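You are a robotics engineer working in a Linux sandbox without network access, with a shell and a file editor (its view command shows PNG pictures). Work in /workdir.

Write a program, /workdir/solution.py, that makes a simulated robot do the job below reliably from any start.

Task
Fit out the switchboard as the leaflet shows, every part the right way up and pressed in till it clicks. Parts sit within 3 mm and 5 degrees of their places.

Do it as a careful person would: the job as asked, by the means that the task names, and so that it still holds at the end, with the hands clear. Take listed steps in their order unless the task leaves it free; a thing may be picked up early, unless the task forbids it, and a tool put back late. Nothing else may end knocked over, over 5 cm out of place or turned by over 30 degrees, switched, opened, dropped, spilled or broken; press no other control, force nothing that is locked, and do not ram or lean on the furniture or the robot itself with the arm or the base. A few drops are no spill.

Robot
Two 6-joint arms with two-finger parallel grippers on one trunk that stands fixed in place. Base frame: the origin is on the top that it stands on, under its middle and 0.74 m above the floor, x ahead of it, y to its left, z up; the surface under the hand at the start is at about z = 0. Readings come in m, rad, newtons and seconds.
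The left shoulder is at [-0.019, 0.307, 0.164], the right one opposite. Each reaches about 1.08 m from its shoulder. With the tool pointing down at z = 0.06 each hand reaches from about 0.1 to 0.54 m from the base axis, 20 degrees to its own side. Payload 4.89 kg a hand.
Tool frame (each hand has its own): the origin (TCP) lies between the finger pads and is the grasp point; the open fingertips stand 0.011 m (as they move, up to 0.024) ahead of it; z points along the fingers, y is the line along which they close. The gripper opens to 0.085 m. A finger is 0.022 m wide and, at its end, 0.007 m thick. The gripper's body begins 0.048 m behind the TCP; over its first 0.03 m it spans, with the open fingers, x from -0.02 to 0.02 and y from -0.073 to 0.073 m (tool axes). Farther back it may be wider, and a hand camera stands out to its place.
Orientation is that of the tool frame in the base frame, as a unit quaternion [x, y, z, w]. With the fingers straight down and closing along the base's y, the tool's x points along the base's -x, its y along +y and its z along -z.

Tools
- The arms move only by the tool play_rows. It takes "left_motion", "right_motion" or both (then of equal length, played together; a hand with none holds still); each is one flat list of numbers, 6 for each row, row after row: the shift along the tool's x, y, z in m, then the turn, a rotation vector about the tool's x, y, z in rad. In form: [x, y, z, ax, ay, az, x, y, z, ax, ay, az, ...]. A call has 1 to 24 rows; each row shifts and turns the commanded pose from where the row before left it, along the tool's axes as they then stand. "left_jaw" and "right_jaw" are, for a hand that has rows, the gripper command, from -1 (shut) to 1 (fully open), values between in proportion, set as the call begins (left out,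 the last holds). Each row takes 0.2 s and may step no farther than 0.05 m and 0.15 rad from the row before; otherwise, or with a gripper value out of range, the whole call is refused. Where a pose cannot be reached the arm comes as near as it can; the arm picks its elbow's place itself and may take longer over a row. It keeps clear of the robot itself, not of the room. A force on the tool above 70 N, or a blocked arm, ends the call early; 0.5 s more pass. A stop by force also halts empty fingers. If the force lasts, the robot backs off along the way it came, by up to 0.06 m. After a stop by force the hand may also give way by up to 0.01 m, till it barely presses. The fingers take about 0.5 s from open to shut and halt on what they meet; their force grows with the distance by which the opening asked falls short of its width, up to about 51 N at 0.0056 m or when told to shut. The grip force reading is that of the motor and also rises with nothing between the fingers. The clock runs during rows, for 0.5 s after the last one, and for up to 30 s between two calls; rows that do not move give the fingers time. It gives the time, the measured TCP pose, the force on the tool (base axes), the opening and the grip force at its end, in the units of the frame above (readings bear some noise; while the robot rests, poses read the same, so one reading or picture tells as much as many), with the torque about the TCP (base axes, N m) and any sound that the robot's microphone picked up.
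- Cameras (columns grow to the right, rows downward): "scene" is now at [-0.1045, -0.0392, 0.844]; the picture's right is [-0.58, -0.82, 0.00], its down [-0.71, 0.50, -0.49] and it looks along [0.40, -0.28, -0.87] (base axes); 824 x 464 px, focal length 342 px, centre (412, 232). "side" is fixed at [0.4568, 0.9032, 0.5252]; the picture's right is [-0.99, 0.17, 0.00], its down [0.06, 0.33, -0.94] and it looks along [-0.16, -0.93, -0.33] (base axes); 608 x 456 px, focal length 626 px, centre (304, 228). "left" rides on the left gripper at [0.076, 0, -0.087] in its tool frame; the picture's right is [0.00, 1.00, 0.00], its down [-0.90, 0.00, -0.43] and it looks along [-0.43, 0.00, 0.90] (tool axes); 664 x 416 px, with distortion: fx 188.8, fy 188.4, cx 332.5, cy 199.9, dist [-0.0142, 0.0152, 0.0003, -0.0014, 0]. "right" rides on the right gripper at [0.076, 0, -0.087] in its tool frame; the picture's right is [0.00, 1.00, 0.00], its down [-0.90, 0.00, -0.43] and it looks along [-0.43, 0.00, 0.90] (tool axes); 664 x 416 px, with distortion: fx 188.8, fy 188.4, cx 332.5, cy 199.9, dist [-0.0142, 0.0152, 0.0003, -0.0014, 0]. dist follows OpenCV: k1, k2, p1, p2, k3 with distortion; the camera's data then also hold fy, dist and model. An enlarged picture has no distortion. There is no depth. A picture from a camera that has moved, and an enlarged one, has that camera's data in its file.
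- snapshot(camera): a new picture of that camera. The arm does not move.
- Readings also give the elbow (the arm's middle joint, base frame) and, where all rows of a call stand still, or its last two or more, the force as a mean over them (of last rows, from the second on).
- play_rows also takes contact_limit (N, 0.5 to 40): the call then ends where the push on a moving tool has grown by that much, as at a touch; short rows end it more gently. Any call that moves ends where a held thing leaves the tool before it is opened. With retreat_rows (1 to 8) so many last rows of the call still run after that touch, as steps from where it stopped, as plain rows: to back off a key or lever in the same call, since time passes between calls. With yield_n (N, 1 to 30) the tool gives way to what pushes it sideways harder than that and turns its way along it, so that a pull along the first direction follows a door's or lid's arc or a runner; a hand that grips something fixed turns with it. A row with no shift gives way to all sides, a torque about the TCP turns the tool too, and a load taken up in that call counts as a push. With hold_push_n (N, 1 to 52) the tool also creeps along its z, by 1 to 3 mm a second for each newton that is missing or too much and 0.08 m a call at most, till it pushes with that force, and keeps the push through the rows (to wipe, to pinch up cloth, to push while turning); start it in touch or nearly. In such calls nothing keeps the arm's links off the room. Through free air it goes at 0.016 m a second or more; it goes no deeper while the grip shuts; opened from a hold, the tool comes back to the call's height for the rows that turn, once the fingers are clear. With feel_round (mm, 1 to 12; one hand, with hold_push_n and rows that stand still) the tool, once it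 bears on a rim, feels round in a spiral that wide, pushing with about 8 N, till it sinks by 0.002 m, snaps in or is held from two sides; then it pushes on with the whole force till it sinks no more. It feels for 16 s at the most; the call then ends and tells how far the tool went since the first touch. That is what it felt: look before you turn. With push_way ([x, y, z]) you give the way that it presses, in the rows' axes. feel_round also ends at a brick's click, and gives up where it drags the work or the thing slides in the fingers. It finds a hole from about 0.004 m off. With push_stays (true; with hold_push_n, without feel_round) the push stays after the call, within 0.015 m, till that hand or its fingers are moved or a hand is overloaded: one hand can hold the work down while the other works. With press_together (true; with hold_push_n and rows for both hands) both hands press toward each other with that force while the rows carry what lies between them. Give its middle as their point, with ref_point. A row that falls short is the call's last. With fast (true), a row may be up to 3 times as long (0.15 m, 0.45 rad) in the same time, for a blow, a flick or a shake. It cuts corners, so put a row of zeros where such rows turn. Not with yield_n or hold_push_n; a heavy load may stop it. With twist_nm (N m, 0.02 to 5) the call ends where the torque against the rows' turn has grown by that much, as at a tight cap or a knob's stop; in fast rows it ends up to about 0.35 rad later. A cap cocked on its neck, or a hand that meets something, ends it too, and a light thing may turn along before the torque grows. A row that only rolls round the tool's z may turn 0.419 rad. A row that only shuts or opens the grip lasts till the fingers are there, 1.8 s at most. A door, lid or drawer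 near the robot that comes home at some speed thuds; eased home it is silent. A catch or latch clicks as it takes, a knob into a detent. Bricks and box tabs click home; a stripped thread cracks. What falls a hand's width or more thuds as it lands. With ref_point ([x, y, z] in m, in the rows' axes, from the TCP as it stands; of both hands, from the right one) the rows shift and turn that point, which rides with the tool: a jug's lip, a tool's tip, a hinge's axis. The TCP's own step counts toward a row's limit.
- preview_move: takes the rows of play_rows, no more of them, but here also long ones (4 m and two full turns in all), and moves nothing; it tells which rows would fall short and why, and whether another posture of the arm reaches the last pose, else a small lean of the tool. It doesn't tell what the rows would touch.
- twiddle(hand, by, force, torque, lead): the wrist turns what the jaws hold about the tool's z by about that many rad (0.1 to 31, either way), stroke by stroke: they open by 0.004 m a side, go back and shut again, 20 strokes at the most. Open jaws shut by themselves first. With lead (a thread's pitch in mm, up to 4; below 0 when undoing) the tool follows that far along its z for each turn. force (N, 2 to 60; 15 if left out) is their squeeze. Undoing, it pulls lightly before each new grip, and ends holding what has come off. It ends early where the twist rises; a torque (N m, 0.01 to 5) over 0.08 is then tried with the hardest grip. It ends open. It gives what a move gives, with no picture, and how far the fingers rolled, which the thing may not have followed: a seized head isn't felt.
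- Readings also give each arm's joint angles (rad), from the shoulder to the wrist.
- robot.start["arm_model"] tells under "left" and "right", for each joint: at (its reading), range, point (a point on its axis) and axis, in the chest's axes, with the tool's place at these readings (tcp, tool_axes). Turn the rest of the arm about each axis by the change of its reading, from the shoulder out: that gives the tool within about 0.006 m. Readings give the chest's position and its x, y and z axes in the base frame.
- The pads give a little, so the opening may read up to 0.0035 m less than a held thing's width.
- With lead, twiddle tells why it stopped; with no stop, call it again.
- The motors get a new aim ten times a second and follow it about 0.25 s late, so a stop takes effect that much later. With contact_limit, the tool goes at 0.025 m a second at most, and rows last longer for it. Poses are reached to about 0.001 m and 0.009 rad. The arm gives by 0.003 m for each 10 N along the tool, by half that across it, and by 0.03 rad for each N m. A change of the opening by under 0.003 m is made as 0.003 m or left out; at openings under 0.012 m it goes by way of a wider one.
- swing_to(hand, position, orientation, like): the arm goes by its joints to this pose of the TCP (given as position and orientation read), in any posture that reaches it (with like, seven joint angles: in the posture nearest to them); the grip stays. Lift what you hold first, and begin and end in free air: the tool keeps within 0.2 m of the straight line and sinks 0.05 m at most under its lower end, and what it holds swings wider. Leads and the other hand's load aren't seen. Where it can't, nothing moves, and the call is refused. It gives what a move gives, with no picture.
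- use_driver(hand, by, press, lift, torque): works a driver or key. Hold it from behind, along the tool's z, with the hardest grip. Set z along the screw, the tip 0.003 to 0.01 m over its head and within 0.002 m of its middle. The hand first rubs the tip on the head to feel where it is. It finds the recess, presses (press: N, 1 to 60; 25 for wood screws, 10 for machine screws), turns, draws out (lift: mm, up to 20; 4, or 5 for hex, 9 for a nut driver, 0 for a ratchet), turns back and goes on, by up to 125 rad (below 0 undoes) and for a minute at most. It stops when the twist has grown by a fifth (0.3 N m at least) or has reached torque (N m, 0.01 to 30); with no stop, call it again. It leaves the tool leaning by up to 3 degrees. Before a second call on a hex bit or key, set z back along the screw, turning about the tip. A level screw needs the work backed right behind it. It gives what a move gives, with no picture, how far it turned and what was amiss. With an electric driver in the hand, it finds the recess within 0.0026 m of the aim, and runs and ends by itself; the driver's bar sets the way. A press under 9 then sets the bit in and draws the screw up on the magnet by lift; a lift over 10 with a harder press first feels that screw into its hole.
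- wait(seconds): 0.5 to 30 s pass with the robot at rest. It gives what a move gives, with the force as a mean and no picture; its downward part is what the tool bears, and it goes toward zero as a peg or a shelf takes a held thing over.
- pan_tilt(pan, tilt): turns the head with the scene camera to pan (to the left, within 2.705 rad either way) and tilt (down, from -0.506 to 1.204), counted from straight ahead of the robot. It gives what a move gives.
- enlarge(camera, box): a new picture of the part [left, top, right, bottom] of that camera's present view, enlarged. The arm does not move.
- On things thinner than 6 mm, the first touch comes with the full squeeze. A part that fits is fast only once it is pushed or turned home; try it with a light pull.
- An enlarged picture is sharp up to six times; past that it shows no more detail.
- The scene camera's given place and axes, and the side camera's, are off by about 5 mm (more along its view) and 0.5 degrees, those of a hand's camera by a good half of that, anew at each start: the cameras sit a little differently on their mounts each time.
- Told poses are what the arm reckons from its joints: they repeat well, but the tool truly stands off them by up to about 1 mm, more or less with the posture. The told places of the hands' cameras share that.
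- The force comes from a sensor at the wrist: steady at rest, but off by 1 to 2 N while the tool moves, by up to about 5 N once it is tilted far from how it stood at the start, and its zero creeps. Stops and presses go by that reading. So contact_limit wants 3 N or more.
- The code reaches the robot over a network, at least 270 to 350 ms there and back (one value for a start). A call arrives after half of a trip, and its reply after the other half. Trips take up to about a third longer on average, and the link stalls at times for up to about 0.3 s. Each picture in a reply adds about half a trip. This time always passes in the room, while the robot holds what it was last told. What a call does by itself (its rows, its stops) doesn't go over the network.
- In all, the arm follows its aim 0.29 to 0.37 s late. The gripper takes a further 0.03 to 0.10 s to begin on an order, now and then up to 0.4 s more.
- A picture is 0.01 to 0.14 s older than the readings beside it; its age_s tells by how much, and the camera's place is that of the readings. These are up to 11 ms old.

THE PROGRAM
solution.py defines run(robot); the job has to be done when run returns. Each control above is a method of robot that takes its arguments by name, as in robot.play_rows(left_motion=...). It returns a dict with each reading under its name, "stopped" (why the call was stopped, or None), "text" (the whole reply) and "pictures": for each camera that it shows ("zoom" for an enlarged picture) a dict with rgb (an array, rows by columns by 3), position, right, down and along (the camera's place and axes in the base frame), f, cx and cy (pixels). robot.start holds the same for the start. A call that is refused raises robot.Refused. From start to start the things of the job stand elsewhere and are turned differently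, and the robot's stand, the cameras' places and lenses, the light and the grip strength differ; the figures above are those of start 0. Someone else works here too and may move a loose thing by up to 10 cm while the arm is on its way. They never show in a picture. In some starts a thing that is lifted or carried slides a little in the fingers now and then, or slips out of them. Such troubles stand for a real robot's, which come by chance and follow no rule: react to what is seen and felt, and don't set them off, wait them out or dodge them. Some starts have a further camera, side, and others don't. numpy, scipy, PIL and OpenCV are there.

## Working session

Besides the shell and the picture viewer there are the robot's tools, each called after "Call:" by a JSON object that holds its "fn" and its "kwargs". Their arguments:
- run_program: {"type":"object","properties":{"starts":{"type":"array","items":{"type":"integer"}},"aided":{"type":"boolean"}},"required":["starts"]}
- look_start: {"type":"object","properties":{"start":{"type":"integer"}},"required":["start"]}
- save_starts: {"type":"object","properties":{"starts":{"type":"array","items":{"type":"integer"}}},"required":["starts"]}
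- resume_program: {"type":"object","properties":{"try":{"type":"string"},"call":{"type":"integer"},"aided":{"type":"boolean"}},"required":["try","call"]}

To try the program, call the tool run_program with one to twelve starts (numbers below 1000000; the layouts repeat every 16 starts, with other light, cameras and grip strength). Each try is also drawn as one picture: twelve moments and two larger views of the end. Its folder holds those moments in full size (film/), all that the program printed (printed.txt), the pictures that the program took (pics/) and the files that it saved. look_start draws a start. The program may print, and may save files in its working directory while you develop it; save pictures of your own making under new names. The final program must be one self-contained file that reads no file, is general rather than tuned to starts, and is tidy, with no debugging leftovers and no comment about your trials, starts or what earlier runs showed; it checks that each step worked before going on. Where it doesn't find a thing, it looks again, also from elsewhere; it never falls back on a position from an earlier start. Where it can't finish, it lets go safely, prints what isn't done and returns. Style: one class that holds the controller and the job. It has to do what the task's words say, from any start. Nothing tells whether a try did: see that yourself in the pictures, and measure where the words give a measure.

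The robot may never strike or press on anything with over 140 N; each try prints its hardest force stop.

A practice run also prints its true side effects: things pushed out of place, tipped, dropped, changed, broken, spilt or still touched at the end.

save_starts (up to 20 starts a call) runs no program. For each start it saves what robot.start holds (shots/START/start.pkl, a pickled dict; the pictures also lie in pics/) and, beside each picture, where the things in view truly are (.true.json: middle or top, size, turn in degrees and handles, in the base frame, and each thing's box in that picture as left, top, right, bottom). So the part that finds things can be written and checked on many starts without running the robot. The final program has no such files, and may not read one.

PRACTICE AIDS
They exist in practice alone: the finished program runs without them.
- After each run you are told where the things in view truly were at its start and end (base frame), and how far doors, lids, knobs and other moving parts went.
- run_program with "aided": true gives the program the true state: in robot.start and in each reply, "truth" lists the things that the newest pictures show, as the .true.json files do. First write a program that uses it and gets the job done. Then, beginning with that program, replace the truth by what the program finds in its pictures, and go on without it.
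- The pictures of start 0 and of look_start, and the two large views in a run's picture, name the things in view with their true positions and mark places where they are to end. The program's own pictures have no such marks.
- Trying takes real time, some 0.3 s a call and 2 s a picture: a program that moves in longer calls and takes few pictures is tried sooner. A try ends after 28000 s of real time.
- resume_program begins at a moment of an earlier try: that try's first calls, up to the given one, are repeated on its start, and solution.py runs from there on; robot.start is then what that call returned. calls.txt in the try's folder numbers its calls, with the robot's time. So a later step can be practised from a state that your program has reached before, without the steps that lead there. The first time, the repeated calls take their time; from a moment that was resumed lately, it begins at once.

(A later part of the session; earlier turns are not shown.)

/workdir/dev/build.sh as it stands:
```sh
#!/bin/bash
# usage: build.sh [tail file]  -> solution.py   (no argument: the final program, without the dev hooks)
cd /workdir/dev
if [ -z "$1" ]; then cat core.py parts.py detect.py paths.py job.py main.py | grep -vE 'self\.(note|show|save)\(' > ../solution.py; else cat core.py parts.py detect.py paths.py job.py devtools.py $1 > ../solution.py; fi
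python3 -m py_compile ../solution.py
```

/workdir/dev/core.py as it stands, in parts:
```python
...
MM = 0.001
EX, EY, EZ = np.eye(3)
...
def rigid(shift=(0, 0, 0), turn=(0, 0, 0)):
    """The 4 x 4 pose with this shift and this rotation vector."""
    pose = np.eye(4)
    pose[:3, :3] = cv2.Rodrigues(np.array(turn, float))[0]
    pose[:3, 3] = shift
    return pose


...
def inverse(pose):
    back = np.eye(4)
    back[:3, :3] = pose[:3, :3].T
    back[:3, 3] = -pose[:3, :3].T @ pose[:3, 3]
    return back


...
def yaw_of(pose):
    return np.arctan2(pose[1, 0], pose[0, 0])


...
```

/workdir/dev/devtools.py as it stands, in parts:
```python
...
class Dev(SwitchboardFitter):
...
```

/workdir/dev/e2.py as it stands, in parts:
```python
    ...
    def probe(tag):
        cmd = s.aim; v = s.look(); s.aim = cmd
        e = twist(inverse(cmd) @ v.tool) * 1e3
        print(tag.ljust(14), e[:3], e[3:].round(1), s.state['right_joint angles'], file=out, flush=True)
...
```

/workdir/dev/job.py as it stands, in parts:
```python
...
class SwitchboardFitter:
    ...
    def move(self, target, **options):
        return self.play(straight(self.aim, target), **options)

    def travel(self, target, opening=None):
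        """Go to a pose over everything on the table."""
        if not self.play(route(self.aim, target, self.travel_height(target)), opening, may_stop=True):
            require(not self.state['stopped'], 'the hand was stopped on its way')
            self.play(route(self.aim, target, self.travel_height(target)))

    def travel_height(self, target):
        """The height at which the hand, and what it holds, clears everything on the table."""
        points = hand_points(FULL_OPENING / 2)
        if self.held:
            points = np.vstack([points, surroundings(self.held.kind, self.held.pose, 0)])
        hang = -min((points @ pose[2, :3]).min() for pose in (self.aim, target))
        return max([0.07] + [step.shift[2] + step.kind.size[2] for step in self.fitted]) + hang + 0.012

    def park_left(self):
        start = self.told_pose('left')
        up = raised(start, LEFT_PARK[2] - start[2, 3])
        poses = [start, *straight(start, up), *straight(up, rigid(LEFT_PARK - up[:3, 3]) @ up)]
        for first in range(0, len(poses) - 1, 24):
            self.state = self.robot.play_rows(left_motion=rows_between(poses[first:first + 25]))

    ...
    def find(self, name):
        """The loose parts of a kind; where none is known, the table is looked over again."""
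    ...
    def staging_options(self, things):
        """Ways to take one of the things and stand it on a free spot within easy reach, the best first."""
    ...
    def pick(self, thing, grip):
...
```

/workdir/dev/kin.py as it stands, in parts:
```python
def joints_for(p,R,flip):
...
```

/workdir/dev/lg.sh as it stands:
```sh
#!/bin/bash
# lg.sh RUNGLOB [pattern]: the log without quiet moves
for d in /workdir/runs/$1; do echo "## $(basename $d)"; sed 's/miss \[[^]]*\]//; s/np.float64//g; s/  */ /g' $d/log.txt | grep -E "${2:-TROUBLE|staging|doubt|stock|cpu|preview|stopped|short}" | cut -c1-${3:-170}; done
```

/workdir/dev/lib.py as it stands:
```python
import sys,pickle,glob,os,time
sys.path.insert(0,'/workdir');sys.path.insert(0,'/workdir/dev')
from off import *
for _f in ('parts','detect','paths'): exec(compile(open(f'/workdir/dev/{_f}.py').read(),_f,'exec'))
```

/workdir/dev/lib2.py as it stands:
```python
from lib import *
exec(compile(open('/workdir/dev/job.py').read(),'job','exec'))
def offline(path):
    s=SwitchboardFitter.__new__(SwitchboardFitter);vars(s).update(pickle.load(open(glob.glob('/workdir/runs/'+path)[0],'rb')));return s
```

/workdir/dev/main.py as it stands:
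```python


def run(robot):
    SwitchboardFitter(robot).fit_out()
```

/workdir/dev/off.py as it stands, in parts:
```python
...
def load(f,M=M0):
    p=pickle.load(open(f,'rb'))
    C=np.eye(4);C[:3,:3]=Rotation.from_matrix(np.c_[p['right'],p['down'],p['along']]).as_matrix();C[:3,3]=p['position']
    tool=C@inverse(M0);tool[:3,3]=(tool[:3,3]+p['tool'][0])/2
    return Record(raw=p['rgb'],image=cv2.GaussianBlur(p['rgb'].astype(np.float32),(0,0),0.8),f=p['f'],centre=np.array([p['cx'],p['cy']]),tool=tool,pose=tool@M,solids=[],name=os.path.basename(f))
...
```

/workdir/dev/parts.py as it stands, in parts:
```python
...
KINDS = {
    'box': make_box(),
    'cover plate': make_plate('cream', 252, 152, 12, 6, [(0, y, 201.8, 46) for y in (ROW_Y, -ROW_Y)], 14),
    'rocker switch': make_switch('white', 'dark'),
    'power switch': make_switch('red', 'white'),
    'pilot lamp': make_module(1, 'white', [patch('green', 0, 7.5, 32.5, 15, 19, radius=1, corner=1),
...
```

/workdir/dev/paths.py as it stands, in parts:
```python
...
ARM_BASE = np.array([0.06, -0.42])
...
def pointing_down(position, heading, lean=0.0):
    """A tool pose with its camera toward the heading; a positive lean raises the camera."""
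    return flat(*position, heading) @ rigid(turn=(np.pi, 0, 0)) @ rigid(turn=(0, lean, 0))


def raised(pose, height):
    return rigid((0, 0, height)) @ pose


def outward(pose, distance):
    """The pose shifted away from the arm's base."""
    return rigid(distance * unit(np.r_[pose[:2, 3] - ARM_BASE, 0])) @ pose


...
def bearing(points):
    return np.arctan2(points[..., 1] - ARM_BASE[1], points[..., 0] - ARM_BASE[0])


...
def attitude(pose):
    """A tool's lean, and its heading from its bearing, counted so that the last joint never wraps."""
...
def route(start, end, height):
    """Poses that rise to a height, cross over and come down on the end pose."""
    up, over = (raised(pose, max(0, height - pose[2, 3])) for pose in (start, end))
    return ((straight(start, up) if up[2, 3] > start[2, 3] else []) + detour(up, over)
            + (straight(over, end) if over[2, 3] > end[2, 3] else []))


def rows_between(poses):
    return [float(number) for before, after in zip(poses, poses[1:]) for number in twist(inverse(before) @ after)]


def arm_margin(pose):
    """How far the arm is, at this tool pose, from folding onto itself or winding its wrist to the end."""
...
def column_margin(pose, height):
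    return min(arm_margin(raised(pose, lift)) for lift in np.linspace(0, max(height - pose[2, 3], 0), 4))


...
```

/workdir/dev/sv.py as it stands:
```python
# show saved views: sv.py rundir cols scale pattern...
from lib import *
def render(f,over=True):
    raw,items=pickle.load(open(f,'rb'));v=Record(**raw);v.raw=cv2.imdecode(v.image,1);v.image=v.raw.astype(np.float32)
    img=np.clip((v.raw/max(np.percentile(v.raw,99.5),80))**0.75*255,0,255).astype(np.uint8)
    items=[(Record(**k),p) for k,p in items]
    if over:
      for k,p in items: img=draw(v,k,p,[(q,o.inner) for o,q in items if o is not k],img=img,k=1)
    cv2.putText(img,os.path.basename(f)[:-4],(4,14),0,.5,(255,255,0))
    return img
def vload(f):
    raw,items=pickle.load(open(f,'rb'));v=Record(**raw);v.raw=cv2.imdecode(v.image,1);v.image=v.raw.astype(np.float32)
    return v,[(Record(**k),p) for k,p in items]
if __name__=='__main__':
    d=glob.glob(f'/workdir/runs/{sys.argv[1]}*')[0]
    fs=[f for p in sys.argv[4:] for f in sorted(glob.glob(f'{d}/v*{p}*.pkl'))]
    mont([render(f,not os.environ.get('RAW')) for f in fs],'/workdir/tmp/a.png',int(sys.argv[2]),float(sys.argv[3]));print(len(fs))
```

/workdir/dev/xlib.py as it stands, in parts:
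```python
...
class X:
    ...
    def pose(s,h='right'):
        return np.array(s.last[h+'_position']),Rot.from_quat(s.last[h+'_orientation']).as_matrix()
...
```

View /workdir/tmp/a.png

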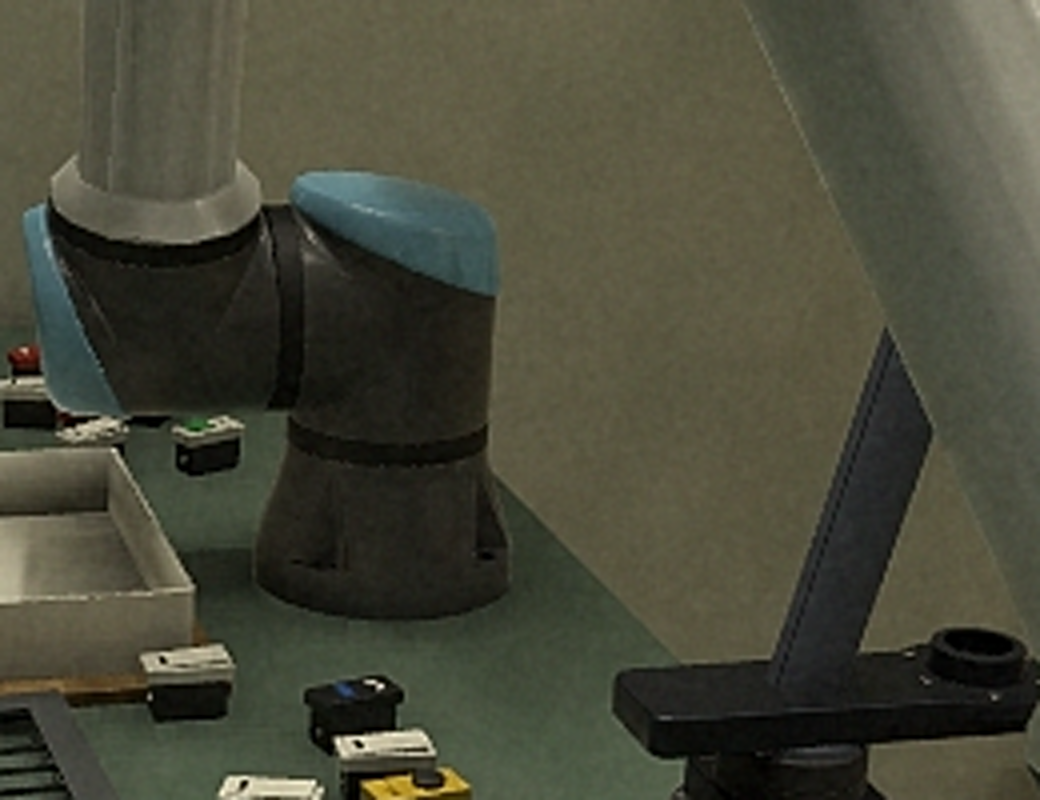

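```bash
cd /workdir/dev; ./lg.sh '026_start17' 'pick|stock|found pilot|TROUBLE' 150 | head -12;  sed 's/np.float64//g; s/  */ /g' ../runs/026_start23/log.txt | awk '/staging/{c++} c>=1' | grep -v found | tail -32 | cut -c1-330; python3 sv.py 026_start17 2 0.9 '0060_' '0079_'
```

```text
## 026_start17
[18 36] found pilot lamp [ 110.67 -585.02 0.02] -99 0.73
[18 36] stock 20 of 20
[22 57] pick grid frame (270, 0, 25) [ 0.66 -1.39 1.29 -0. 0.01 -1.98] 0.74 0.39
[60 117] pick pilot lamp (270, 32, 0) [ 1.07 0.65 0.94 0. -0. -4.31] 1.0 0.0795653476742493
[60 117] TROUBLE it no longer lies where it was seen
[73 137] found pilot lamp [ 111.96 -585.31 0.03] -99 0.72
[73 137] stock 19 of 19
[77 156] pick pilot lamp (270, 32, 0) [ 1.06 -0.66 1.11 0. 0. -2.06] 1.0 0.031225428202392144
[77 156] TROUBLE it no longer lies where it was seen
[90 176] found pilot lamp [ 111.99 -585.32 0.03] -100 0.74
[90 176] stock 19 of 19
[279 512] play 1 {} miss [-2.42 -0.71 3.02 0. 0. 0. ] F [-0.1, 0.1, 0.1] open 0.0449 
[279 512] TEXT | 
[279 512] == 11 rocker switch
[280 514] play 10 {} miss [ -46.22 -87.25 -57.47 102.06 14.26 -405.51] F [0.0, 0.2, 0.6] open 0.0449 
[280 514] TEXT | 
[281 515] play 10 {} miss [ -46.22 -87.25 -57.47 102.06 14.26 -405.51] F [-0.3, 0.4, 0.5] open 0.0449 
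[281 515] TEXT | 
[281 515] TROUBLE the hand fell short
[282 516] play 1 {} miss [0. 0. 0. 0. 0. 0.] F [-0.1, 0.2, 0.3] open 0.0449 
[283 517] play 1 {} miss [-2.42 -0.71 3.02 0. 0. 0. ] F [-0.2, 0.2, 0.3] open 0.0449 
[283 517] TEXT | 
[283 517] == 11 rocker switch
[284 518] play 10 {} miss [ -46.22 -87.25 -57.47 102.06 14.26 -405.51] F [-0.2, 0.5, 0.4] open 0.0449 
[284 518] TEXT | 
[285 520] play 10 {} miss [ -46.22 -87.25 -57.47 102.06 14.26 -405.51] F [-0.5, 0.2, 0.1] open 0.0449 
[285 520] TEXT | 
[285 520] TROUBLE the hand fell short
[286 521] play 1 {} miss [0. 0. 0. 0. 0. 0.] F [-0.1, 0.2, 0.6] open 0.0449 
[287 522] play 1 {} miss [-2.42 -0.71 3.02 0. 0. 0. ] F [-0.2, 0.0, 0.5] open 0.0449 
[287 522] TEXT | 
[288 524] play 8 {} miss [ 49.21 55.64 -46.64 -7.69 -1.47 -273.67] F [-0.3, 0.1, 0.0] open 0.0449 
[288 524] TEXT | 
[289 525] play 8 {} miss [ 49.21 55.64 -46.64 -7.69 -1.47 -273.67] F [-0.3, 0.6, 0.0] open 0.0449 
[289 525] TEXT | 
[290 526] play 8 {} miss [ 49.21 55.64 -46.64 -7.69 -1.47 -273.67] F [-0.3, 0.1, 0.4] open 0.0449 
[290 526] TEXT | 
[291 527] play 8 {} miss [ 49.21 55.64 -46.64 -7.69 -1.47 -273.67] F [0.1, 0.5, 0.4] open 0.0449 
[291 527] TEXT | 
[292 529] play 1 {'right_jaw': 1.0} miss [-0.79 -0.91 -0.2 -2.14 -0.08 -2.55] F [-0.6, -2.2, -1.7] open 0.0851 heard: thud
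[293 530] play 2 {} miss [-49.28 -14.39 60.45 -4.7 0.86 -0.41] F [-0.5, -2.5, -2.9] open 0.0851 
[293 530] TEXT | 
[293 530] cpu 29.89
1
```

View /workdir/tmp/a.png

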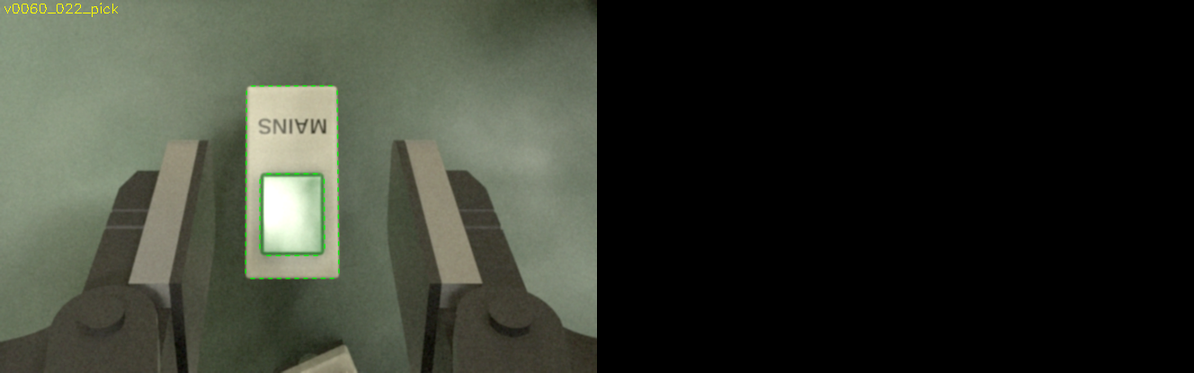

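```bash
cd /workdir/dev; sed 's/np.float64//g; s/  */ /g' ../runs/026_start23/log.txt | awk '/staging/{c++} c>=1' | grep -v found | head -20 | cut -c1-250; grep -c staging ../runs/026_*/log.txt; ./lg.sh '026_*' 'pick ' 75 | awk '/##/{print} /pick/{if ($0 ~ /, (24|32|40|48|-24|-16),/) print}' | cut -c1-60
```

```text
[269 494] staging
[270 499] play 14 {'right_jaw': 0.2705882352941176} miss [-0.2 1.15 -0.42 5.63 3.91 3.99] F [0.7, 0.2, 0.8] open 0.0541 
[271 499] pick rocker switch (180, 40, 0) [ 0.03 0.04 0.54 0. -0. -8.58] 0.96 0.91
[272 502] play 2 {'contact_limit': 8} miss [ 0.05 0.09 0.11 4.35 -1.1 -3.42] F [0.2, 0.5, 1.1] open 0.0541 
[273 505] play 1 {'right_jaw': -1.0} miss [ 0.02 0.17 -0.04 2.91 0.11 -3.95] F [0.7, 0.4, 1.5] open 0.0449 
[274 506] play 2 {} miss [-0.17 -0.2 -0.33 2.91 0.11 -3.95] F [0.2, 0.3, 0.4] open 0.0449 
[275 506] held [-0.41 0.01 -0.24 -0.55 2.63 -6.47] 0.93 92
[276 509] play 17 {} miss [-203.75 -188.74 -258.19 103.91 16.09 -406.5 ] F [-0.1, 0.3, 0.2] open 0.0449 
[276 509] TEXT | 
[277 510] play 15 {} miss [-203.66 -188.83 -257.98 102.06 14.26 -405.51] F [0.0, 0.3, 0.3] open 0.0449 
[277 510] TEXT | 
[277 510] TROUBLE the hand fell short
[278 511] play 1 {} miss [0. 0. 0. 0. 0. 0.] F [0.0, 0.4, 0.1] open 0.0449 
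[279 512] play 1 {} miss [-2.42 -0.71 3.02 0. 0. 0. ] F [-0.1, 0.1, 0.1] open 0.0449 
[279 512] TEXT | 
[279 512] == 11 rocker switch
[280 514] play 10 {} miss [ -46.22 -87.25 -57.47 102.06 14.26 -405.51] F [0.0, 0.2, 0.6] open 0.0449 
[280 514] TEXT | 
[281 515] play 10 {} miss [ -46.22 -87.25 -57.47 102.06 14.26 -405.51] F [-0.3, 0.4, 0.5] open 0.0449 
[281 515] TEXT | 
../runs/026_start16/log.txt:0
../runs/026_start17/log.txt:0
../runs/026_start18/log.txt:0
../runs/026_start20/log.txt:1
../runs/026_start22/log.txt:0
../runs/026_start23/log.txt:1
../runs/026_start24/log.txt:1
../runs/026_start25/log.txt:0
## 026_start16
[252 450] pick rocker switch (0, 24, 0) [-0.39 -0.17 1.19 -0
## 026_start17
[60 117] pick pilot lamp (270, 32, 0) [ 1.07 0.65 0.94 0. -0
[77 156] pick pilot lamp (270, 32, 0) [ 1.06 -0.66 1.11 0. 0
[94 195] pick pilot lamp (270, 32, 0) [ 0.96 -0.79 1.11 0. -
[111 234] pick pilot lamp (270, 32, 0) [ 0.78 -0.9 1.54 0. -
[128 273] pick pilot lamp (270, 32, 0) [ 1.24 -0.84 1.27 0. 
[145 312] pick pilot lamp (270, 32, 0) [ 1.3 -0.82 1.3 0. -0
[162 351] pick pilot lamp (270, 32, 0) [ 0.73 -0.74 1.03 0. 
[179 390] pick pilot lamp (270, 32, 0) [ 0.96 -0.65 0.84 0. 
[196 428] pick pilot lamp (270, 32, 0) [ 1.05 -0.64 1.02 0. 
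[213 466] pick pilot lamp (270, 32, 0) [ 1.08 -0.53 1.1 0. -
## 026_start18
[47 100] pick pilot lamp (180, 32, 0) [ 1.15 0.3 0.33 -0. -0
[244 450] pick rocker switch (0, 24, 0) [ 0.05 -0.66 0.34 0.
[266 489] pick rocker switch (270, 32, 0) [ 0.42 -0.66 0.33 
[291 525] pick charging port (270, 24, 0) [-0.4 -1.54 -2.85 
## 026_start20
[263 461] pick rocker switch (270, 24, 0) [-0.27 -0.22 1.64 
[305 527] pick charging port (0, 32, 0) [ 0.08 0.31 -2.43 -0
## 026_start22
[247 442] pick rocker switch (0, 32, 0) [ 0.17 -1.81 0.48 0.
[267 478] pick rocker switch (270, 32, 0) [-0.74 -1.44 -0.46
## 026_start23
[271 499] pick rocker switch (180, 40, 0) [ 0.03 0.04 0.54 0
## 026_start24
## 026_start25
```

```bash
cd /workdir/dev; cat > b4.py <<'E'
from lib2 import *
s=offline('026_start23/state_11.pkl')
things=[t for t in s.things if t.name=='rocker switch']
for t in s.things: print(t.name,t.pose[:2,3],np.degrees(yaw_of(t.pose)).round())
for o in s.staging_options(things): print(o.grip.label,o.spot[:2,3],[round(column_margin(p,0.125)*1e3) for p in o.poses])
o=[o for o in s.staging_options(things) if o.grip.label==(180,40,0)][0]
s.held=Record(kind=KINDS['rocker switch'],pose=inverse(o.grip.pose))
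s.aim=raised(o.poses[0],0.05)
tg=raised(o.poses[1],0.02)
print('height',s.travel_height(tg))
def desc(p):
    a=attitude(p);w=p[:3,3]-0.242*p[:3,2]
    print(p[:3,3]*1e3,'wrist',w*1e3,'r',round(np.hypot(*(w[:2]-ARM_BASE))*1e3),'att',np.degrees(a),'head',np.degrees(a[3]+bearing(p[:3,3])).round(),'margin',round(arm_margin(p)*1e3))
desc(s.aim)
for p in route(s.aim,tg,s.travel_height(tg)): desc(p)
print('stuck at');desc(tg@rigid(np.array([-203.75,-188.74,-258.19])*MM,np.array([103.91,16.09,-406.5])*MM))
E
python3 b4.py
```

```text
grey socket [ 0.27 -0.95] -63.0
cover plate [ 0.37 -0.74] -86.0
rocker switch [ 0.1  -0.54] -80.0
power switch [ 0.24 -0.72] -67.0
charging port [ 0.12 -0.22] -109.0
phone adaptor [ 0.39 -0.41] -90.0
orange knob [ 0.24 -0.84] -90.0
blue knob [0.26 0.02] -90.0
night light [ 0.39 -0.49] -171.0
(180, 40, 0) [ 0.34 -0.2 ] [22, 24]
(180, 48, 0) [ 0.34 -0.2 ] [35, 21]
(180, 32, 0) [ 0.34 -0.25] [6, 31]
height 0.12457256867345023
[ 102.64 -552.15   86.6 ] wrist [ 130.24 -705.24  271.98] r 294 att [ 39.37   7.1   -0.   172.34] head 100.0 margin 22
[ 102.64 -552.15  124.57] wrist [ 130.24 -705.24  309.96] r 294 att [ 39.37   7.1   -0.   172.34] head 100.0 margin 25
[ 125.91 -544.79  124.57] wrist [ 152.9  -697.93  309.99] r 293 att [ 39.38   6.94  -0.   169.76] head 108.0 margin 20
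[ 151.31 -536.75  124.57] wrist [ 177.64 -689.96  310.03] r 294 att [ 39.39   6.77  -0.   166.96] head 115.0 margin 18
[ 182.34 -526.93  124.57] wrist [ 207.87 -680.22  310.08] r 299 att [ 39.41   6.56  -0.   163.52] head 122.0 margin 20
[ 221.8  -514.44  124.57] wrist [ 246.3  -667.84  310.13] r 310 att [ 39.44   6.3   -0.   159.17] head 129.0 margin 31
[ 261.85 -501.76  124.57] wrist [ 285.32 -655.27  310.18] r 326 att [ 39.46   6.03  -0.   154.74] head 133.0 margin 51
[ 301.91 -489.08  124.57] wrist [ 324.33 -642.69  310.22] r 346 att [ 39.48   5.76  -0.   150.31] head 134.0 margin 73
[ 326.64 -462.48  124.57] wrist [ 346.87 -616.3   310.3 ] r 348 att [ 39.53   5.2   -0.   141.02] head 132.0 margin 79
[ 330.   -420.64  124.57] wrist [ 346.8  -574.78  310.37] r 326 att [ 39.61   4.32  -0.   126.42] head 126.0 margin 67
[ 326.84 -378.79  124.57] wrist [ 340.19 -533.24  310.4 ] r 302 att [ 39.69   3.43  -0.   111.8 ] head 121.0 margin 50
[ 317.23 -337.94  124.57] wrist [ 327.22 -492.68  310.37] r 277 att [39.77  2.57 -0.   97.54] head 115.0 margin 31
[ 305.87 -296.83  124.57] wrist [ 312.67 -451.83  310.29] r 255 att [39.84  1.75 -0.   83.96] head 111.0 margin 18
[ 305.2  -266.26  124.57] wrist [ 309.29 -421.48  310.19] r 249 att [39.9   1.05 -0.   72.51] head 105.0 margin 24
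[ 324.87 -238.5   124.57] wrist [ 326.68 -393.89  310.08] r 268 att [39.95  0.47 -0.   62.81] head 97.0 margin 58
[ 343.51 -212.19  124.57] wrist [ 343.16 -367.75  309.96] r 288 att [40.   -0.09  0.   53.63] head 90.0 margin 79
[ 343.51 -212.19   90.81] wrist [ 343.16 -367.75  276.2 ] r 288 att [40.   -0.09  0.   53.63] head 90.0 margin 55
[ 343.51 -212.19   57.05] wrist [ 343.16 -367.75  242.44] r 288 att [40.   -0.09  0.   53.63] head 90.0 margin 35
stuck at
[ 154.04 -533.81  123.87] wrist [ 178.89 -687.61  309.05] r 293 att [ 39.56   6.39  -0.   165.79] head 115.0 margin 15
```

```bash
cd /workdir/dev; grep -h preview ../runs/02*/log.txt | cut -c1-400 | head -5; ls ../runs/016*/ | head -20; cat r4.py | head -30; cat kin.py
```

```text
[117 187] preview every row is in reach
[118 187] preview every row is in reach
[138 223] preview every row is in reach
[139 223] preview every row is in reach
[159 258] preview every row is in reach
calls.txt
film
film.png
log.txt
pics
printed.txt
probe.pkl
solution.py
from r1 import *
from scipy.optimize import minimize
T=np.array(pos+neg);y=np.r_[np.ones(len(pos)),-np.ones(len(neg))]
Q=np.array([skel(t)[1] for t in T]);k=np.abs(Q[:,6])<3.04;T,y,Q=T[k],y[k],Q[k];j1,j2,j3=Q[:,0],Q[:,1],Q[:,3]
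o=np.c_[np.cos(j1),np.sin(j1),0*j1];l=np.c_[-np.sin(j1),np.cos(j1),0*j1];u=np.sin(j2)[:,None]*o+np.cos(j2)[:,None]*EZ
def dist(pt,lat,hi=0.425):
    p=T[:,:3,:3]@np.array(pt)+T[:,:3,3]-S-lat*l
    return np.linalg.norm(p-np.clip((p*u).sum(1),0,hi)[:,None]*u,axis=1)
w=np.where(y>0,1,3)
def fit(margins,x0):
  x0=np.array(x0)
  for sc in (.004,.002,.001):
    x0=minimize(lambda x:(w*np.logaddexp(0,-y*margins(x).min(0)/sc)).sum(),x0,method='Nelder-Mead',options=dict(maxiter=3000,adaptive=True)).x
  M=margins(x0);m=M.min(0)
  print(np.round(x0*1e3),'fp',((m>0)&(y<0)).sum(),'fn',((m<0)&(y>0)).sum(),np.sort(m[y<0])[::-1][:30:3]*1e3,np.sort(m[y>0])[:30:5]*1e3,np.bincount(M.argmin(0)[y<0]))
fit(lambda x:np.array([(2.772-j3)*.39,dist((0,0,x[1]),x[0])-x[2],dist((.076,0,-.087),x[0])-x[3]]),[.138,-.08,.13,.1])
fit(lambda x:np.array([(2.772-j3)*.39,dist((0,0,x[1]),x[0])-x[2],dist((.076,0,-.087),x[0])-x[3]]+[dist((0,s*x[4],x[5]),x[0])-x[6] for s in (1,-1)]),[.138,-.08,.13,.1,.05,-.04,.1])
fit(lambda x:np.array([(2.772-j3)*.39,(Q[:,4]-x[0]-x[1]*(j3-2.6)-x[2]*np.cos(Q[:,6]+x[3])-x[4]*(Q[:,5]-1.57))*.2]),[1.6,3,.05,1,.05])
def joints_for(p,R,flip):
    z=R[:,2];w=p-0.242*z-np.array([0.06,-0.42,0.163])
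    j1=np.arctan2(w[1],w[0])-np.arcsin(min(1,0.134/np.hypot(w[0],w[1])))
    out=np.array([np.cos(j1),np.sin(j1),0]);lat=np.array([-np.sin(j1),np.cos(j1),0])
    link=np.cross(z,lat);link/=np.linalg.norm(link)
    if flip: link=-link
    e=w-0.1*link;rho,h=e@out,e[2];d=np.hypot(rho,h)
    j3=np.pi-np.arccos(np.clip((0.425**2+0.392**2-d*d)/(2*0.425*0.392),-1,1))
    j2=np.arctan2(rho,h)-np.arccos(np.clip((0.425**2+d*d-0.392**2)/(2*0.425*d),-1,1))
    j4=j2+j3+np.arctan2(link[2],link@out);j4=(j4+1.3)%(2*np.pi)-1.3
    j5=np.arccos(z@lat)*(-1 if flip else 1)
    j6=-np.arctan2(R[:,0]@np.cross(z,link),-R[:,0]@link)
    return np.array([j1,j2,0,j3,j4,j5,j6])
```

```bash
cd /workdir/dev; cat probe1.py r1.py; python3 - <<'E'
import pickle,glob,re,collections
d=pickle.load(open(glob.glob('/workdir/runs/016*/probe.pkl')[0],'rb'))
print(type(d),len(d))
c=collections.Counter()
for x in d[:400]:
    t=[y for y in x if isinstance(y,str)]
    for s in t:
        if 'short' in s and len(c)<3: print(s[:900]); c[s]+=1
E
```

```text
def rows_of(W):
    out=[]
    for (pa,Ra),(pb,Rb) in zip(W,W[1:]): out+=list(Ra.T@(pb-pa))+list(Rot.from_matrix(Ra.T@Rb).as_rotvec())
    return [float(v) for v in out]
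def run(robot):
    x=X(robot);pl,Rl=x.pose('left');pr,Rr=x.pose()
    x.move([pl[0],pl[1],0.42],h='left');x.move([0.35,0.38,0.42],h='left')
    x.move([pr[0],pr[1],0.36])
    f=open('log.txt','w')
    def q(): print('q',x.last['right_joint angles'],joints_for(*x.pose(),False),joints_for(*x.pose(),True),file=f)
    for p0,p,lean in (([0.36,-0.42,0.30],[0.36,-0.42,0.25],-0.5),([0.34,-0.42,0.25],[0.34,-0.42,0.20],-0.3),([0.30,-0.42,0.25],[0.28,-0.42,0.14],0)):
        R=Rot.from_rotvec([0,lean,0]).as_matrix()@down(np.radians(180));p=np.array(p)
        travel(x,p0,down(np.radians(180)));q()
        try:
            r=robot.swing_to(hand='right',position=[float(v) for v in p],orientation=[float(v) for v in Rot.from_matrix(R).as_quat()],like=[float(v) for v in joints_for(p,R,True)])
            x.last.update(r);print(r['stopped'],r['time'],r['text'][-100:],file=f);q()
            if r['right_joint angles'][5]<0:break
        except robot.Refused as e:
            print('refused',e,file=f)
    else: return
    x.move([0.30,-0.42,0.14],down(np.radians(180)));q()
    for psi in (90,180,270):
        R=down(np.radians(psi))
        for z in (0.04,0.075,0.12):
          for y in (-0.56,-0.5,-0.42,-0.34):
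            W=[x.pose(),(np.array([0.30,y,z]),R)]+[(np.array([0.30-0.01*k,y,z]),R) for k in range(1,23)]
            t=robot.preview_move(right_motion=rows_of(W))['text']
            print(psi,z,y,t[t.find('('):][:60],file=f)
from lib import *
import re,itertools
exec(open('/workdir/dev/kin.py').read())
out,st=pickle.load(open(glob.glob('/workdir/runs/016*/probe.pkl')[0],'rb'))
S=np.array([0.06,-0.42,0.163])
def skel(T):
    p,R=T[:3,3],T[:3,:3];q=joints_for(p,R,False)
    j1,j2,j3=q[0],q[1],q[3]
    o=np.array([np.cos(j1),np.sin(j1),0]);l=np.array([-np.sin(j1),np.cos(j1),0])
    E=S+0.425*(np.sin(j2)*o+np.cos(j2)*EZ);W=E+0.392*(np.sin(j2+j3)*o+np.cos(j2+j3)*EZ)
    w=p-0.242*R[:,2];W1=W+0.134*l
    seg={'base':(S*[1,1,0],S*[1,1,0]+[0,0,.1]),'sh':(S,S),'shl':(S,S+.138*l),'upper':(S+.138*l,E+.138*l),'elb':(E,E+.138*l),'fore':(E+.007*l,W+.007*l),
      'w1':(W,W1),'w2':(W1,w),'w3':(w,w+.1*R[:,2]),'grip':(w+.1*R[:,2],p-.05*R[:,2]),'tip':(p-.03*R[:,2],p+.02*R[:,2]),'cam':(apply(T,(.076,0,-.087)),)*2,'post':(np.zeros(3),EZ*.9)}
    return seg,q
t=np.linspace(0,1,15)[:,None]
def sd(a,b):
    A=a[0]+t*(a[1]-a[0]);d=b[1]-b[0];u=np.clip((A-b[0])@d/max(d@d,1e-9),0,1);return np.linalg.norm(A-b[0]-u[:,None]*d,axis=1).min()
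pairs=[(a,b) for a in ('fore','w1','w2','w3','grip','tip','cam') for b in ('base','sh','shl','upper') if (a,b)!=('fore','upper')]+[('elb','post'),('upper','post'),('fore','post'),('cam','fore'),('cam','w1'),('grip','fore')]
def feat(T):
    s,q=skel(T);return [sd(s[a],s[b]) for a,b in pairs]+[np.pi-abs(q[6]),np.pi-q[3]]
names=[a+'-'+b for a,b in pairs]+['j6','j3']
pos=[];neg=[];nt=[]
for way,text in out:
    k=int(re.search(r'short: row (\d+)',text)[1])-1 if 'short' in text else len(way)
    pos+=way[max(0,k-5):k]
    if k<len(way): neg.append(way[k]);nt.append((k,len(way),text))
P=np.array([feat(T) for T in pos]);N=np.array([feat(T) for T in neg])
if __name__=='__main__':
  thr=np.nanmin(P,0);left=np.ones(len(N),bool)
  for _ in range(9):
    gain=((N<thr)&left[:,None]).sum(0);i=gain.argmax()
    if gain[i]==0:break
    print(names[i],np.sort(P[:,i])[:4]*1e3,gain[i],(N[:,i]<thr[i]).sum());left&=~(N[:,i]<thr[i])
  print(left.sum(),len(N))
  for i in np.nonzero(left)[0][:12]: print(neg[i][:3,3],np.degrees(attitude(neg[i])),nt[i][:2],nt[i][2][nt[i][2].find('('):][:70],[(names[j],round((N[i,j]-thr[j])*1e3)) for j in np.argsort(N[i]-thr)[:3]])
<class 'tuple'> 2
```

```bash
cd /workdir/dev; python3 - <<'E'
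import pickle,glob,re,collections
out,st=pickle.load(open(glob.glob('/workdir/runs/016*/probe.pkl')[0],'rb'))
print(len(out))
c=collections.Counter(re.sub(r'[-\d.]+','#',t)[:230] for w,t in out)
for k,n in c.most_common(8): print(n,k)
print([t for w,t in out if 'short' in t][5])
E
cat ../runs/016*/solution.py | tail -28
```

```text
600
282 every row is in reach
84 right hand would fall short: row # (row #: the arm would meet the robot's body; short by # m and # rad; no clear posture reaches the last pose from here; it does with the tool turned by [#, #, #] rad about the base axes)
44 right hand would fall short: row #, #, # (row #: the arm would meet the robot's body; short by # m and # rad; no clear posture reaches the last pose from here; it does with the tool turned by [#, #, #] rad about the base axes)
40 right hand would fall short: row #, # (row #: the arm would meet the robot's body; short by # m and # rad; no clear posture reaches the last pose from here; it does with the tool turned by [#, #, #] rad about the base axes)
38 right hand would fall short: row #, #, #, # (row #: the arm would meet the robot's body; short by # m and # rad; no clear posture reaches the last pose from here; it does with the tool turned by [#, #, #] rad about the base axes)
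25 right hand would fall short: row #, #, #, #, # (row #: the arm would meet the robot's body; short by # m and # rad; no clear posture reaches the last pose from here; it does with the tool turned by [#, #, #] rad about the base axe
15 right hand would fall short: row #, # (row #: the arm would meet the robot's body; short by # m and # rad; another posture of the arm reaches the last pose)
13 right hand would fall short: row #, #, # (row #: the arm would meet the robot's body; short by # m and # rad; another posture of the arm reaches the last pose)
right hand would fall short: row 9, 10 (row 9: the arm would meet the robot's body; short by 0.008 m and 0.0 rad; no clear posture reaches the last pose from here; it does with the tool turned by [-0.209, 0.087, 0.14] rad about the base axes)
                return call
        super().__init__(Counted())
    def note(s, *w):
        print(f"[{s.calls} {s.state['time']:.0f}]", *[round(x, 2) if isinstance(x, float) and abs(x) > 0.2 else x for x in w], file=s.log, flush=True)
    def show(s, tag, view, *items):
        s.count += 1
        raw = dict(vars(view)); raw['image'] = cv2.imencode('.png', np.clip(view.image, 0, 255).astype(np.uint8))[1]
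        pickle.dump((raw, [(dict(vars(k)), p) for k, p in items]), open(f'v{s.calls:04d}_{s.count:03d}_{tag}.pkl', 'wb'))
    def save(s, tag):
        pickle.dump(dump_state(s), open(f'state_{tag}.pkl', 'wb')); s.note('SAVED', tag)
    def load(s, path):
        vars(s).update(pickle.load(open(path, 'rb')))
def run(robot):
    s = Dev(robot); s.load('/workdir/runs/015_start2/state_frame.pkl')
    s.travel(pointing_down((0.32, -0.42, 0.16), np.pi))
    rng = np.random.default_rng(0); out = []
    s.note = lambda *a: None
    while len(out) < 600:
        r, b, z = rng.uniform(0.10, 0.27), rng.uniform(-1.6, 1.6), rng.choice([0.03, 0.06, 0.085])
        pose = pointing_down((0.06 + r * np.cos(b), -0.42 + r * np.sin(b), z), rng.uniform(0, 2 * np.pi), np.radians(rng.uniform(-25, 35)))
        w = pose[:3, 3] - 0.242 * pose[:3, 2]
        if not 0.18 < np.linalg.norm(w[:2] - ARM_BASE) < 0.29: continue
        way = route(s.aim, pose, TRAVEL_HEIGHT)
        way = way[::-int(np.ceil(len(way) / 24))][::-1]
        try: text = robot.preview_move(right_motion=rows_between([s.aim] + way))['text']
        except robot.Refused as e: text = 'REFUSED ' + str(e)
        out.append((way, text))
    pickle.dump((out, s.state), open('probe.pkl', 'wb'))
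```

```bash
cd /workdir/dev
cat > e10.py <<'E'
def run(robot):
    s = Dev(robot); s.park_left(); s.move(raised(s.aim, max(0.34 - s.aim[2, 3], 0.01)))
    s.held = None
    seed = int(abs(robot.start['right_position'][0] * 1e4 + robot.start['left_position'][1] * 1e4))
    rng = np.random.default_rng(seed); out = []
    s.note = lambda *a: None
    for opening in (0.031, 0.054):
      s.travel(pointing_down((0.42, -0.42, 0.2), np.pi), opening)
      n = 0
      while n < 350:
        r, b, z = rng.uniform(0.09, 0.27), rng.uniform(-1.3, 1.3), rng.uniform(0.025, 0.17)
        pose = pointing_down((0.06 + r * np.cos(b), -0.42 + r * np.sin(b), z), rng.uniform(0, 2 * np.pi), np.radians(rng.uniform(-25, 65))) @ rigid(turn=(rng.normal(0, 0.15), 0, 0))
        if not -0.01 < arm_margin(pose) < 0.03 or arm_margin(outward(pose, 0.1)) < 0.04: continue
        way = route(s.aim, outward(pose, 0.1), 0.2)
        way = way[::-int(np.ceil(len(way) / 12))][::-1] + [outward(pose, d * MM) for d in (70, 50, 40, 30, 20, 10, 0, -10, -20, -30, -40, -50)]
        try: text = robot.preview_move(right_motion=rows_between([s.aim] + way))['text']
        except robot.Refused as e: text = 'REFUSED ' + str(e)
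        out.append((way, text, opening)); n += 1
    pickle.dump(out, open('probe.pkl', 'wb'))
E
./build.sh e10.py
```

```text
(no output)
```

Call:
{"fn": "run_program", "kwargs": {"starts": [3,5], "aided": true}}

```text
start 3: the program ran to its end; ended at 285 s after 704 calls; force stops 0; side effects: none; picture: runs/027_start3/film.png
truly, at the start (base frame, m): grid frame middle [0.325, -0.11, 0.007], turned -88.0 degrees; pilot lamp module middle [0.115, -0.646, 0.016], turned -103.0 degrees; rocker switch module middle [0.143, -0.324, 0.017], turned -90.0 degrees; rocker switch module middle [0.174, -0.741, 0.017], turned -71.0 degrees; rocker switch module middle [0.174, -0.122, 0.017], turned -103.0 degrees; bell push module middle [0.142, -0.012, 0.017], turned -77.0 degrees; fan regulator module middle [0.089, 0.051, 0.02], turned -107.0 degrees; dimmer module middle [0.255, 0.107, 0.02], turned -112.0 degrees; power switch module middle [0.204, -0.795, 0.017], turned -85.0 degrees; socket module middle [0.131, -0.832, 0.015], turned -123.0 degrees; rocker switch module middle [0.203, -0.615, 0.017], turned -53.0 degrees; rocker switch module middle [0.099, -0.172, 0.017], turned -66.0 degrees; charging port module middle [0.144, -0.24, 0.015], turned -72.0 degrees; power switch module middle [0.12, -0.573, 0.017], turned -107.0 degrees; socket module middle [0.245, -0.869, 0.015], turned -84.0 degrees; cover plate middle [0.338, -0.682, 0.006], turned -88.0 degrees
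truly, at the end (base frame, m): grid frame middle [0.325, -0.11, 0.007], turned -88.0 degrees; pilot lamp module middle [0.115, -0.646, 0.016], turned -103.0 degrees; rocker switch module middle [0.143, -0.324, 0.017], turned -90.0 degrees; rocker switch module middle [0.174, -0.741, 0.017], turned -71.0 degrees; rocker switch module middle [0.174, -0.122, 0.017], turned -103.0 degrees; bell push module middle [0.142, -0.012, 0.017], turned -77.0 degrees; fan regulator module middle [0.089, 0.051, 0.02], turned -107.0 degrees; dimmer module middle [0.255, 0.107, 0.02], turned -112.0 degrees; power switch module middle [0.204, -0.795, 0.017], turned -85.0 degrees; socket module middle [0.131, -0.832, 0.015], turned -123.0 degrees; rocker switch module middle [0.203, -0.615, 0.017], turned -53.0 degrees; rocker switch module middle [0.099, -0.172, 0.017], turned -66.0 degrees; charging port module middle [0.144, -0.24, 0.015], turned -72.0 degrees; power switch module middle [0.12, -0.573, 0.017], turned -107.0 degrees; socket module middle [0.245, -0.869, 0.015], turned -84.0 degrees; cover plate middle [0.338, -0.682, 0.006], turned -88.0 degrees

start 5: the program ran to its end; ended at 263 s after 704 calls; force stops 0; side effects: none; picture: runs/027_start5/film.png
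truly, at the start (base frame, m): grid frame middle [0.342, -0.123, 0.007], turned -83.0 degrees; pilot lamp module middle [0.149, -0.649, 0.016], turned -95.0 degrees; rocker switch module middle [0.165, -0.332, 0.017], turned -84.0 degrees; rocker switch module middle [0.118, -0.756, 0.017], turned -98.0 degrees; rocker switch module middle [0.082, -0.12, 0.017], turned -61.0 degrees; bell push module middle [0.18, -0.003, 0.017], turned -90.0 degrees; fan regulator module middle [0.141, 0.066, 0.02], turned -111.0 degrees; dimmer module middle [0.279, 0.05, 0.02], turned -90.0 degrees; power switch module middle [0.193, -0.792, 0.017], turned -109.0 degrees; socket module middle [0.215, -0.904, 0.015], turned -75.0 degrees; rocker switch module middle [0.088, -0.557, 0.017], turned -56.0 degrees; rocker switch module middle [0.16, -0.14, 0.017], turned -104.0 degrees; charging port module middle [0.132, -0.209, 0.015], turned -113.0 degrees; power switch module middle [0.203, -0.725, 0.017], turned -107.0 degrees; socket module middle [0.294, -0.898, 0.015], turned -92.0 degrees; cover plate middle [0.349, -0.679, 0.006], turned -82.0 degrees
truly, at the end (base frame, m): grid frame middle [0.342, -0.123, 0.007], turned -83.0 degrees; pilot lamp module middle [0.149, -0.649, 0.016], turned -95.0 degrees; rocker switch module middle [0.165, -0.332, 0.017], turned -84.0 degrees; rocker switch module middle [0.118, -0.756, 0.017], turned -98.0 degrees; rocker switch module middle [0.082, -0.12, 0.017], turned -61.0 degrees; bell push module middle [0.18, -0.003, 0.017], turned -90.0 degrees; fan regulator module middle [0.141, 0.066, 0.02], turned -111.0 degrees; dimmer module middle [0.279, 0.05, 0.02], turned -90.0 degrees; power switch module middle [0.193, -0.792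, 0.017], turned -109.0 degrees; rocker switch module middle [0.16, -0.14, 0.017], turned -104.0 degrees; charging port module middle [0.132, -0.209, 0.015], turned -113.0 degrees; power switch module middle [0.203, -0.725, 0.017], turned -107.0 degrees; socket module middle [0.294, -0.898, 0.015], turned -92.0 degrees; cover plate middle [0.349, -0.679, 0.006], turned -82.0 degrees; fan knob middle [0.368, 0.04, 0.008], turned -75.0 degrees; dimmer knob middle [0.487, -0.767, 0.008], turned -62.0 degrees
```

```bash
cd /workdir/dev; cat > r5.py <<'E'
from lib import *
import re
from scipy.optimize import minimize
exec(open('/workdir/dev/kin.py').read())
data=[]
for f in glob.glob('/workdir/runs/027*/probe.pkl'): data+=pickle.load(open(f,'rb'))
old,_=pickle.load(open(glob.glob('/workdir/runs/016*/probe.pkl')[0],'rb'))
S=np.array([0.06,-0.42,0.163])
B=[];POS=[];other=0
for way,text,op in data:
    if 'REFUSED' in text: other+=1;continue
    k=int(re.search(r'short: row (\d+)',text)[1])-1 if 'short' in text else len(way)
    n0=len(way)-12
    if k<n0+1: other+=1;continue
    POS+=[(w,op) for w in way[max(n0,k-2):k]]
    if k<len(way):
        m=re.search(r'short by ([\d.]+) m and ([\d.]+) rad',text)
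        if 'robot\'s body' not in text: other+=1;continue
        B.append((outward(way[k],float(m[1])),op,float(m[1]),float(m[2]),way[k]))
def geo(Ts):
    Q=np.array([joints_for(t[:3,3],t[:3,:3],False) for t in Ts]);j1,j2,j3=Q[:,0],Q[:,1],Q[:,3]
    o=np.c_[np.cos(j1),np.sin(j1),0*j1];l=np.c_[-np.sin(j1),np.cos(j1),0*j1];u=np.sin(j2)[:,None]*o+np.cos(j2)[:,None]*EZ
    return Record(T=np.array(Ts),Q=Q,o=o,l=l,u=u,j3=j3)
if __name__=='__main__':
    print(len(data),len(B),len(POS),other)
    print(np.histogram([b[2] for b in B],bins=[0,.002,.004,.006,.008,.01,.012,.015,.02,.05])[0],np.histogram([b[3] for b in B],bins=[0,.001,.01,.03,.1,1])[0])
    m=np.array([arm_margin(b[4]) for b in B]);print('model margin at first short row',np.percentile(m,[1,10,25,50,75,90,99])*1e3)
    m=np.array([arm_margin(b[0]) for b in B]);print('model margin at boundary',np.percentile(m,[1,10,25,50,75,90,99])*1e3)
    for op in (0.031,0.054): print(op,np.percentile([arm_margin(b[0]) for b in B if b[1]==op],[10,50,90])*1e3)
    import collections
    print(collections.Counter(re.sub(r'[-\d.]+','#',t[t.find('('):])[:70] for w,t,o in data).most_common(6))
E
python3 r5.py
```

```text
1400 1364 2795 21
[  0   0 350 214 300 414  86   0   0] [1364    0    0    0    0]
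model margin at first short row [-28.07 -17.26 -10.04  -4.65   3.19  19.68  36.43]
model margin at boundary [-16.04  -8.48  -1.21   2.29  10.74  25.86  42.33]
0.031 [-8.57  1.98 25.99]
0.054 [-7.86  2.75 25.61]
[("(row #: the arm would meet the robot's body; short by # m and # rad; n", 1357), ('(row #: joint # at its end (# is at the shoulder); short by # m and # ', 20), ('h', 15), ("(row #: the arm would meet the robot's body; short by # m and # rad; a", 8)]
```

```bash
cd /workdir/dev; cat > r6.py <<'E'
from r5 import *
G=geo([b[0] for b in B]);P=geo([p for p,_ in POS])
def pt(g,p): return g.T[:,:3,:3]@np.array(p)+g.T[:,:3,3]-S
def upper(g,p,lat,s0):
    q=pt(g,p)-lat*g.l; return np.linalg.norm(q-np.clip((q*g.u).sum(1),s0,0.425)[:,None]*g.u,axis=1)
def upper_seg(g,z0,z1,lat,s0): return np.min([upper(g,(0,0,z),lat,s0) for z in np.linspace(z0,z1,6)],0)
def hous(g,p,a,b):
    q=pt(g,p); return np.linalg.norm(q-np.clip((q*g.l).sum(1),a,b)[:,None]*g.l,axis=1)
def col(g,p,top):
    q=pt(g,p); return np.linalg.norm(q-np.minimum(q[:,2],top)[:,None]*EZ,axis=1)
def run(name,terms,x0):
    def res(x):
        return np.r_[np.min(terms(G,x),0)/0.002,np.minimum(np.min(terms(P,x),0)+0.004,0)/0.002,(x-x0)/0.05]
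    x0=np.array(x0);x=x0.copy()
    for fs in (5,1.5): x=least_squares(res,x,loss='soft_l1',f_scale=fs,x_scale=0.01).x
    M=np.array(terms(G,x));m=M.min(0)
    print(name,np.round(x*1e3),'\n  pct',np.percentile(m,[1,5,25,50,75,95,99,100])*1e3,np.bincount(M.argmin(0)))
    return x,M
span=lambda g,x:(2.772-g.j3)*.39+x
if __name__=='__main__':
  run('capsule+cam',lambda g,x:[span(g,x[0]),upper_seg(g,x[1],x[2],x[3],x[4])-x[5],upper(g,(x[7],0,x[8]),x[3],x[4])-x[6]],[0,-.11,-.03,.135,0,.15,.103,.076,-.087])
  run('3 spheres',lambda g,x:[span(g,x[0]),upper(g,(0,0,x[1]),x[3],x[4])-x[5],upper(g,(0,0,x[2]),x[3],x[4])-x[9],upper(g,(x[7],0,x[8]),x[3],x[4])-x[6]],[0,-.1,-.0,.135,0,.15,.103,.076,-.087,.11])
  run('3 spheres+col',lambda g,x:[span(g,x[0]),upper(g,(0,0,x[1]),x[3],x[4])-x[5],upper(g,(0,0,x[2]),x[3],x[4])-x[9],upper(g,(x[7],0,x[8]),x[3],x[4])-x[6],col(g,(0,0,x[10]),0)-x[11],col(g,(0,0,x[12]),0)-x[13]],[0,-.1,-.0,.135,0,.15,.103,.076,-.087,.11,0,.11,-.09,.15])
  run('sides',lambda g,x:[span(g,x[0]),upper(g,(0,0,x[1]),x[3],x[4])-x[5],upper(g,(0,0,x[2]),x[3],x[4])-x[9],upper(g,(x[7],0,x[8]),x[3],x[4])-x[6],col(g,(0,0,x[10]),0)-x[11],np.minimum(*[upper(g,(0,s*x[12],x[13]),x[3],x[4]) for s in (1,-1)])-x[14]],[0,-.1,-.0,.135,0,.15,.103,.076,-.087,.11,0,.11,.04,-.04,.11])
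E
python3 r6.py
```

```text
capsule+cam [  -1. -191. -191.  126.  251.  346.  268.   86. -208.] 
  pct [-6.43 -4.41 -1.56  0.02  1.98  5.87 10.74 16.11] [ 210 1012  142]
3 spheres [   2. -199.   -0.  151.  276.  367.  103.   76.  -87.  110.] 
  pct [-8.52 -4.59 -1.37  0.12  1.81  5.6   9.29 12.93] [   2 1362]
3 spheres+col [  -0. -197.   54.  140.  270.  362.  316.   51. -208.  196.    4.   84.  -77.  144.] 
  pct [-7.67 -4.44 -1.38  0.12  1.73  5.2   9.23 13.93] [ 119 1049    0  196]
sides [  -1. -100.    0.  144.  277.  150.  313.   59. -212.  110.   -5.  100.    5. -194.  364.] 
  pct [-7.5  -3.97 -1.28  0.15  1.51  5.09  9.21 13.07] [183   0   0 220   0 961]
```

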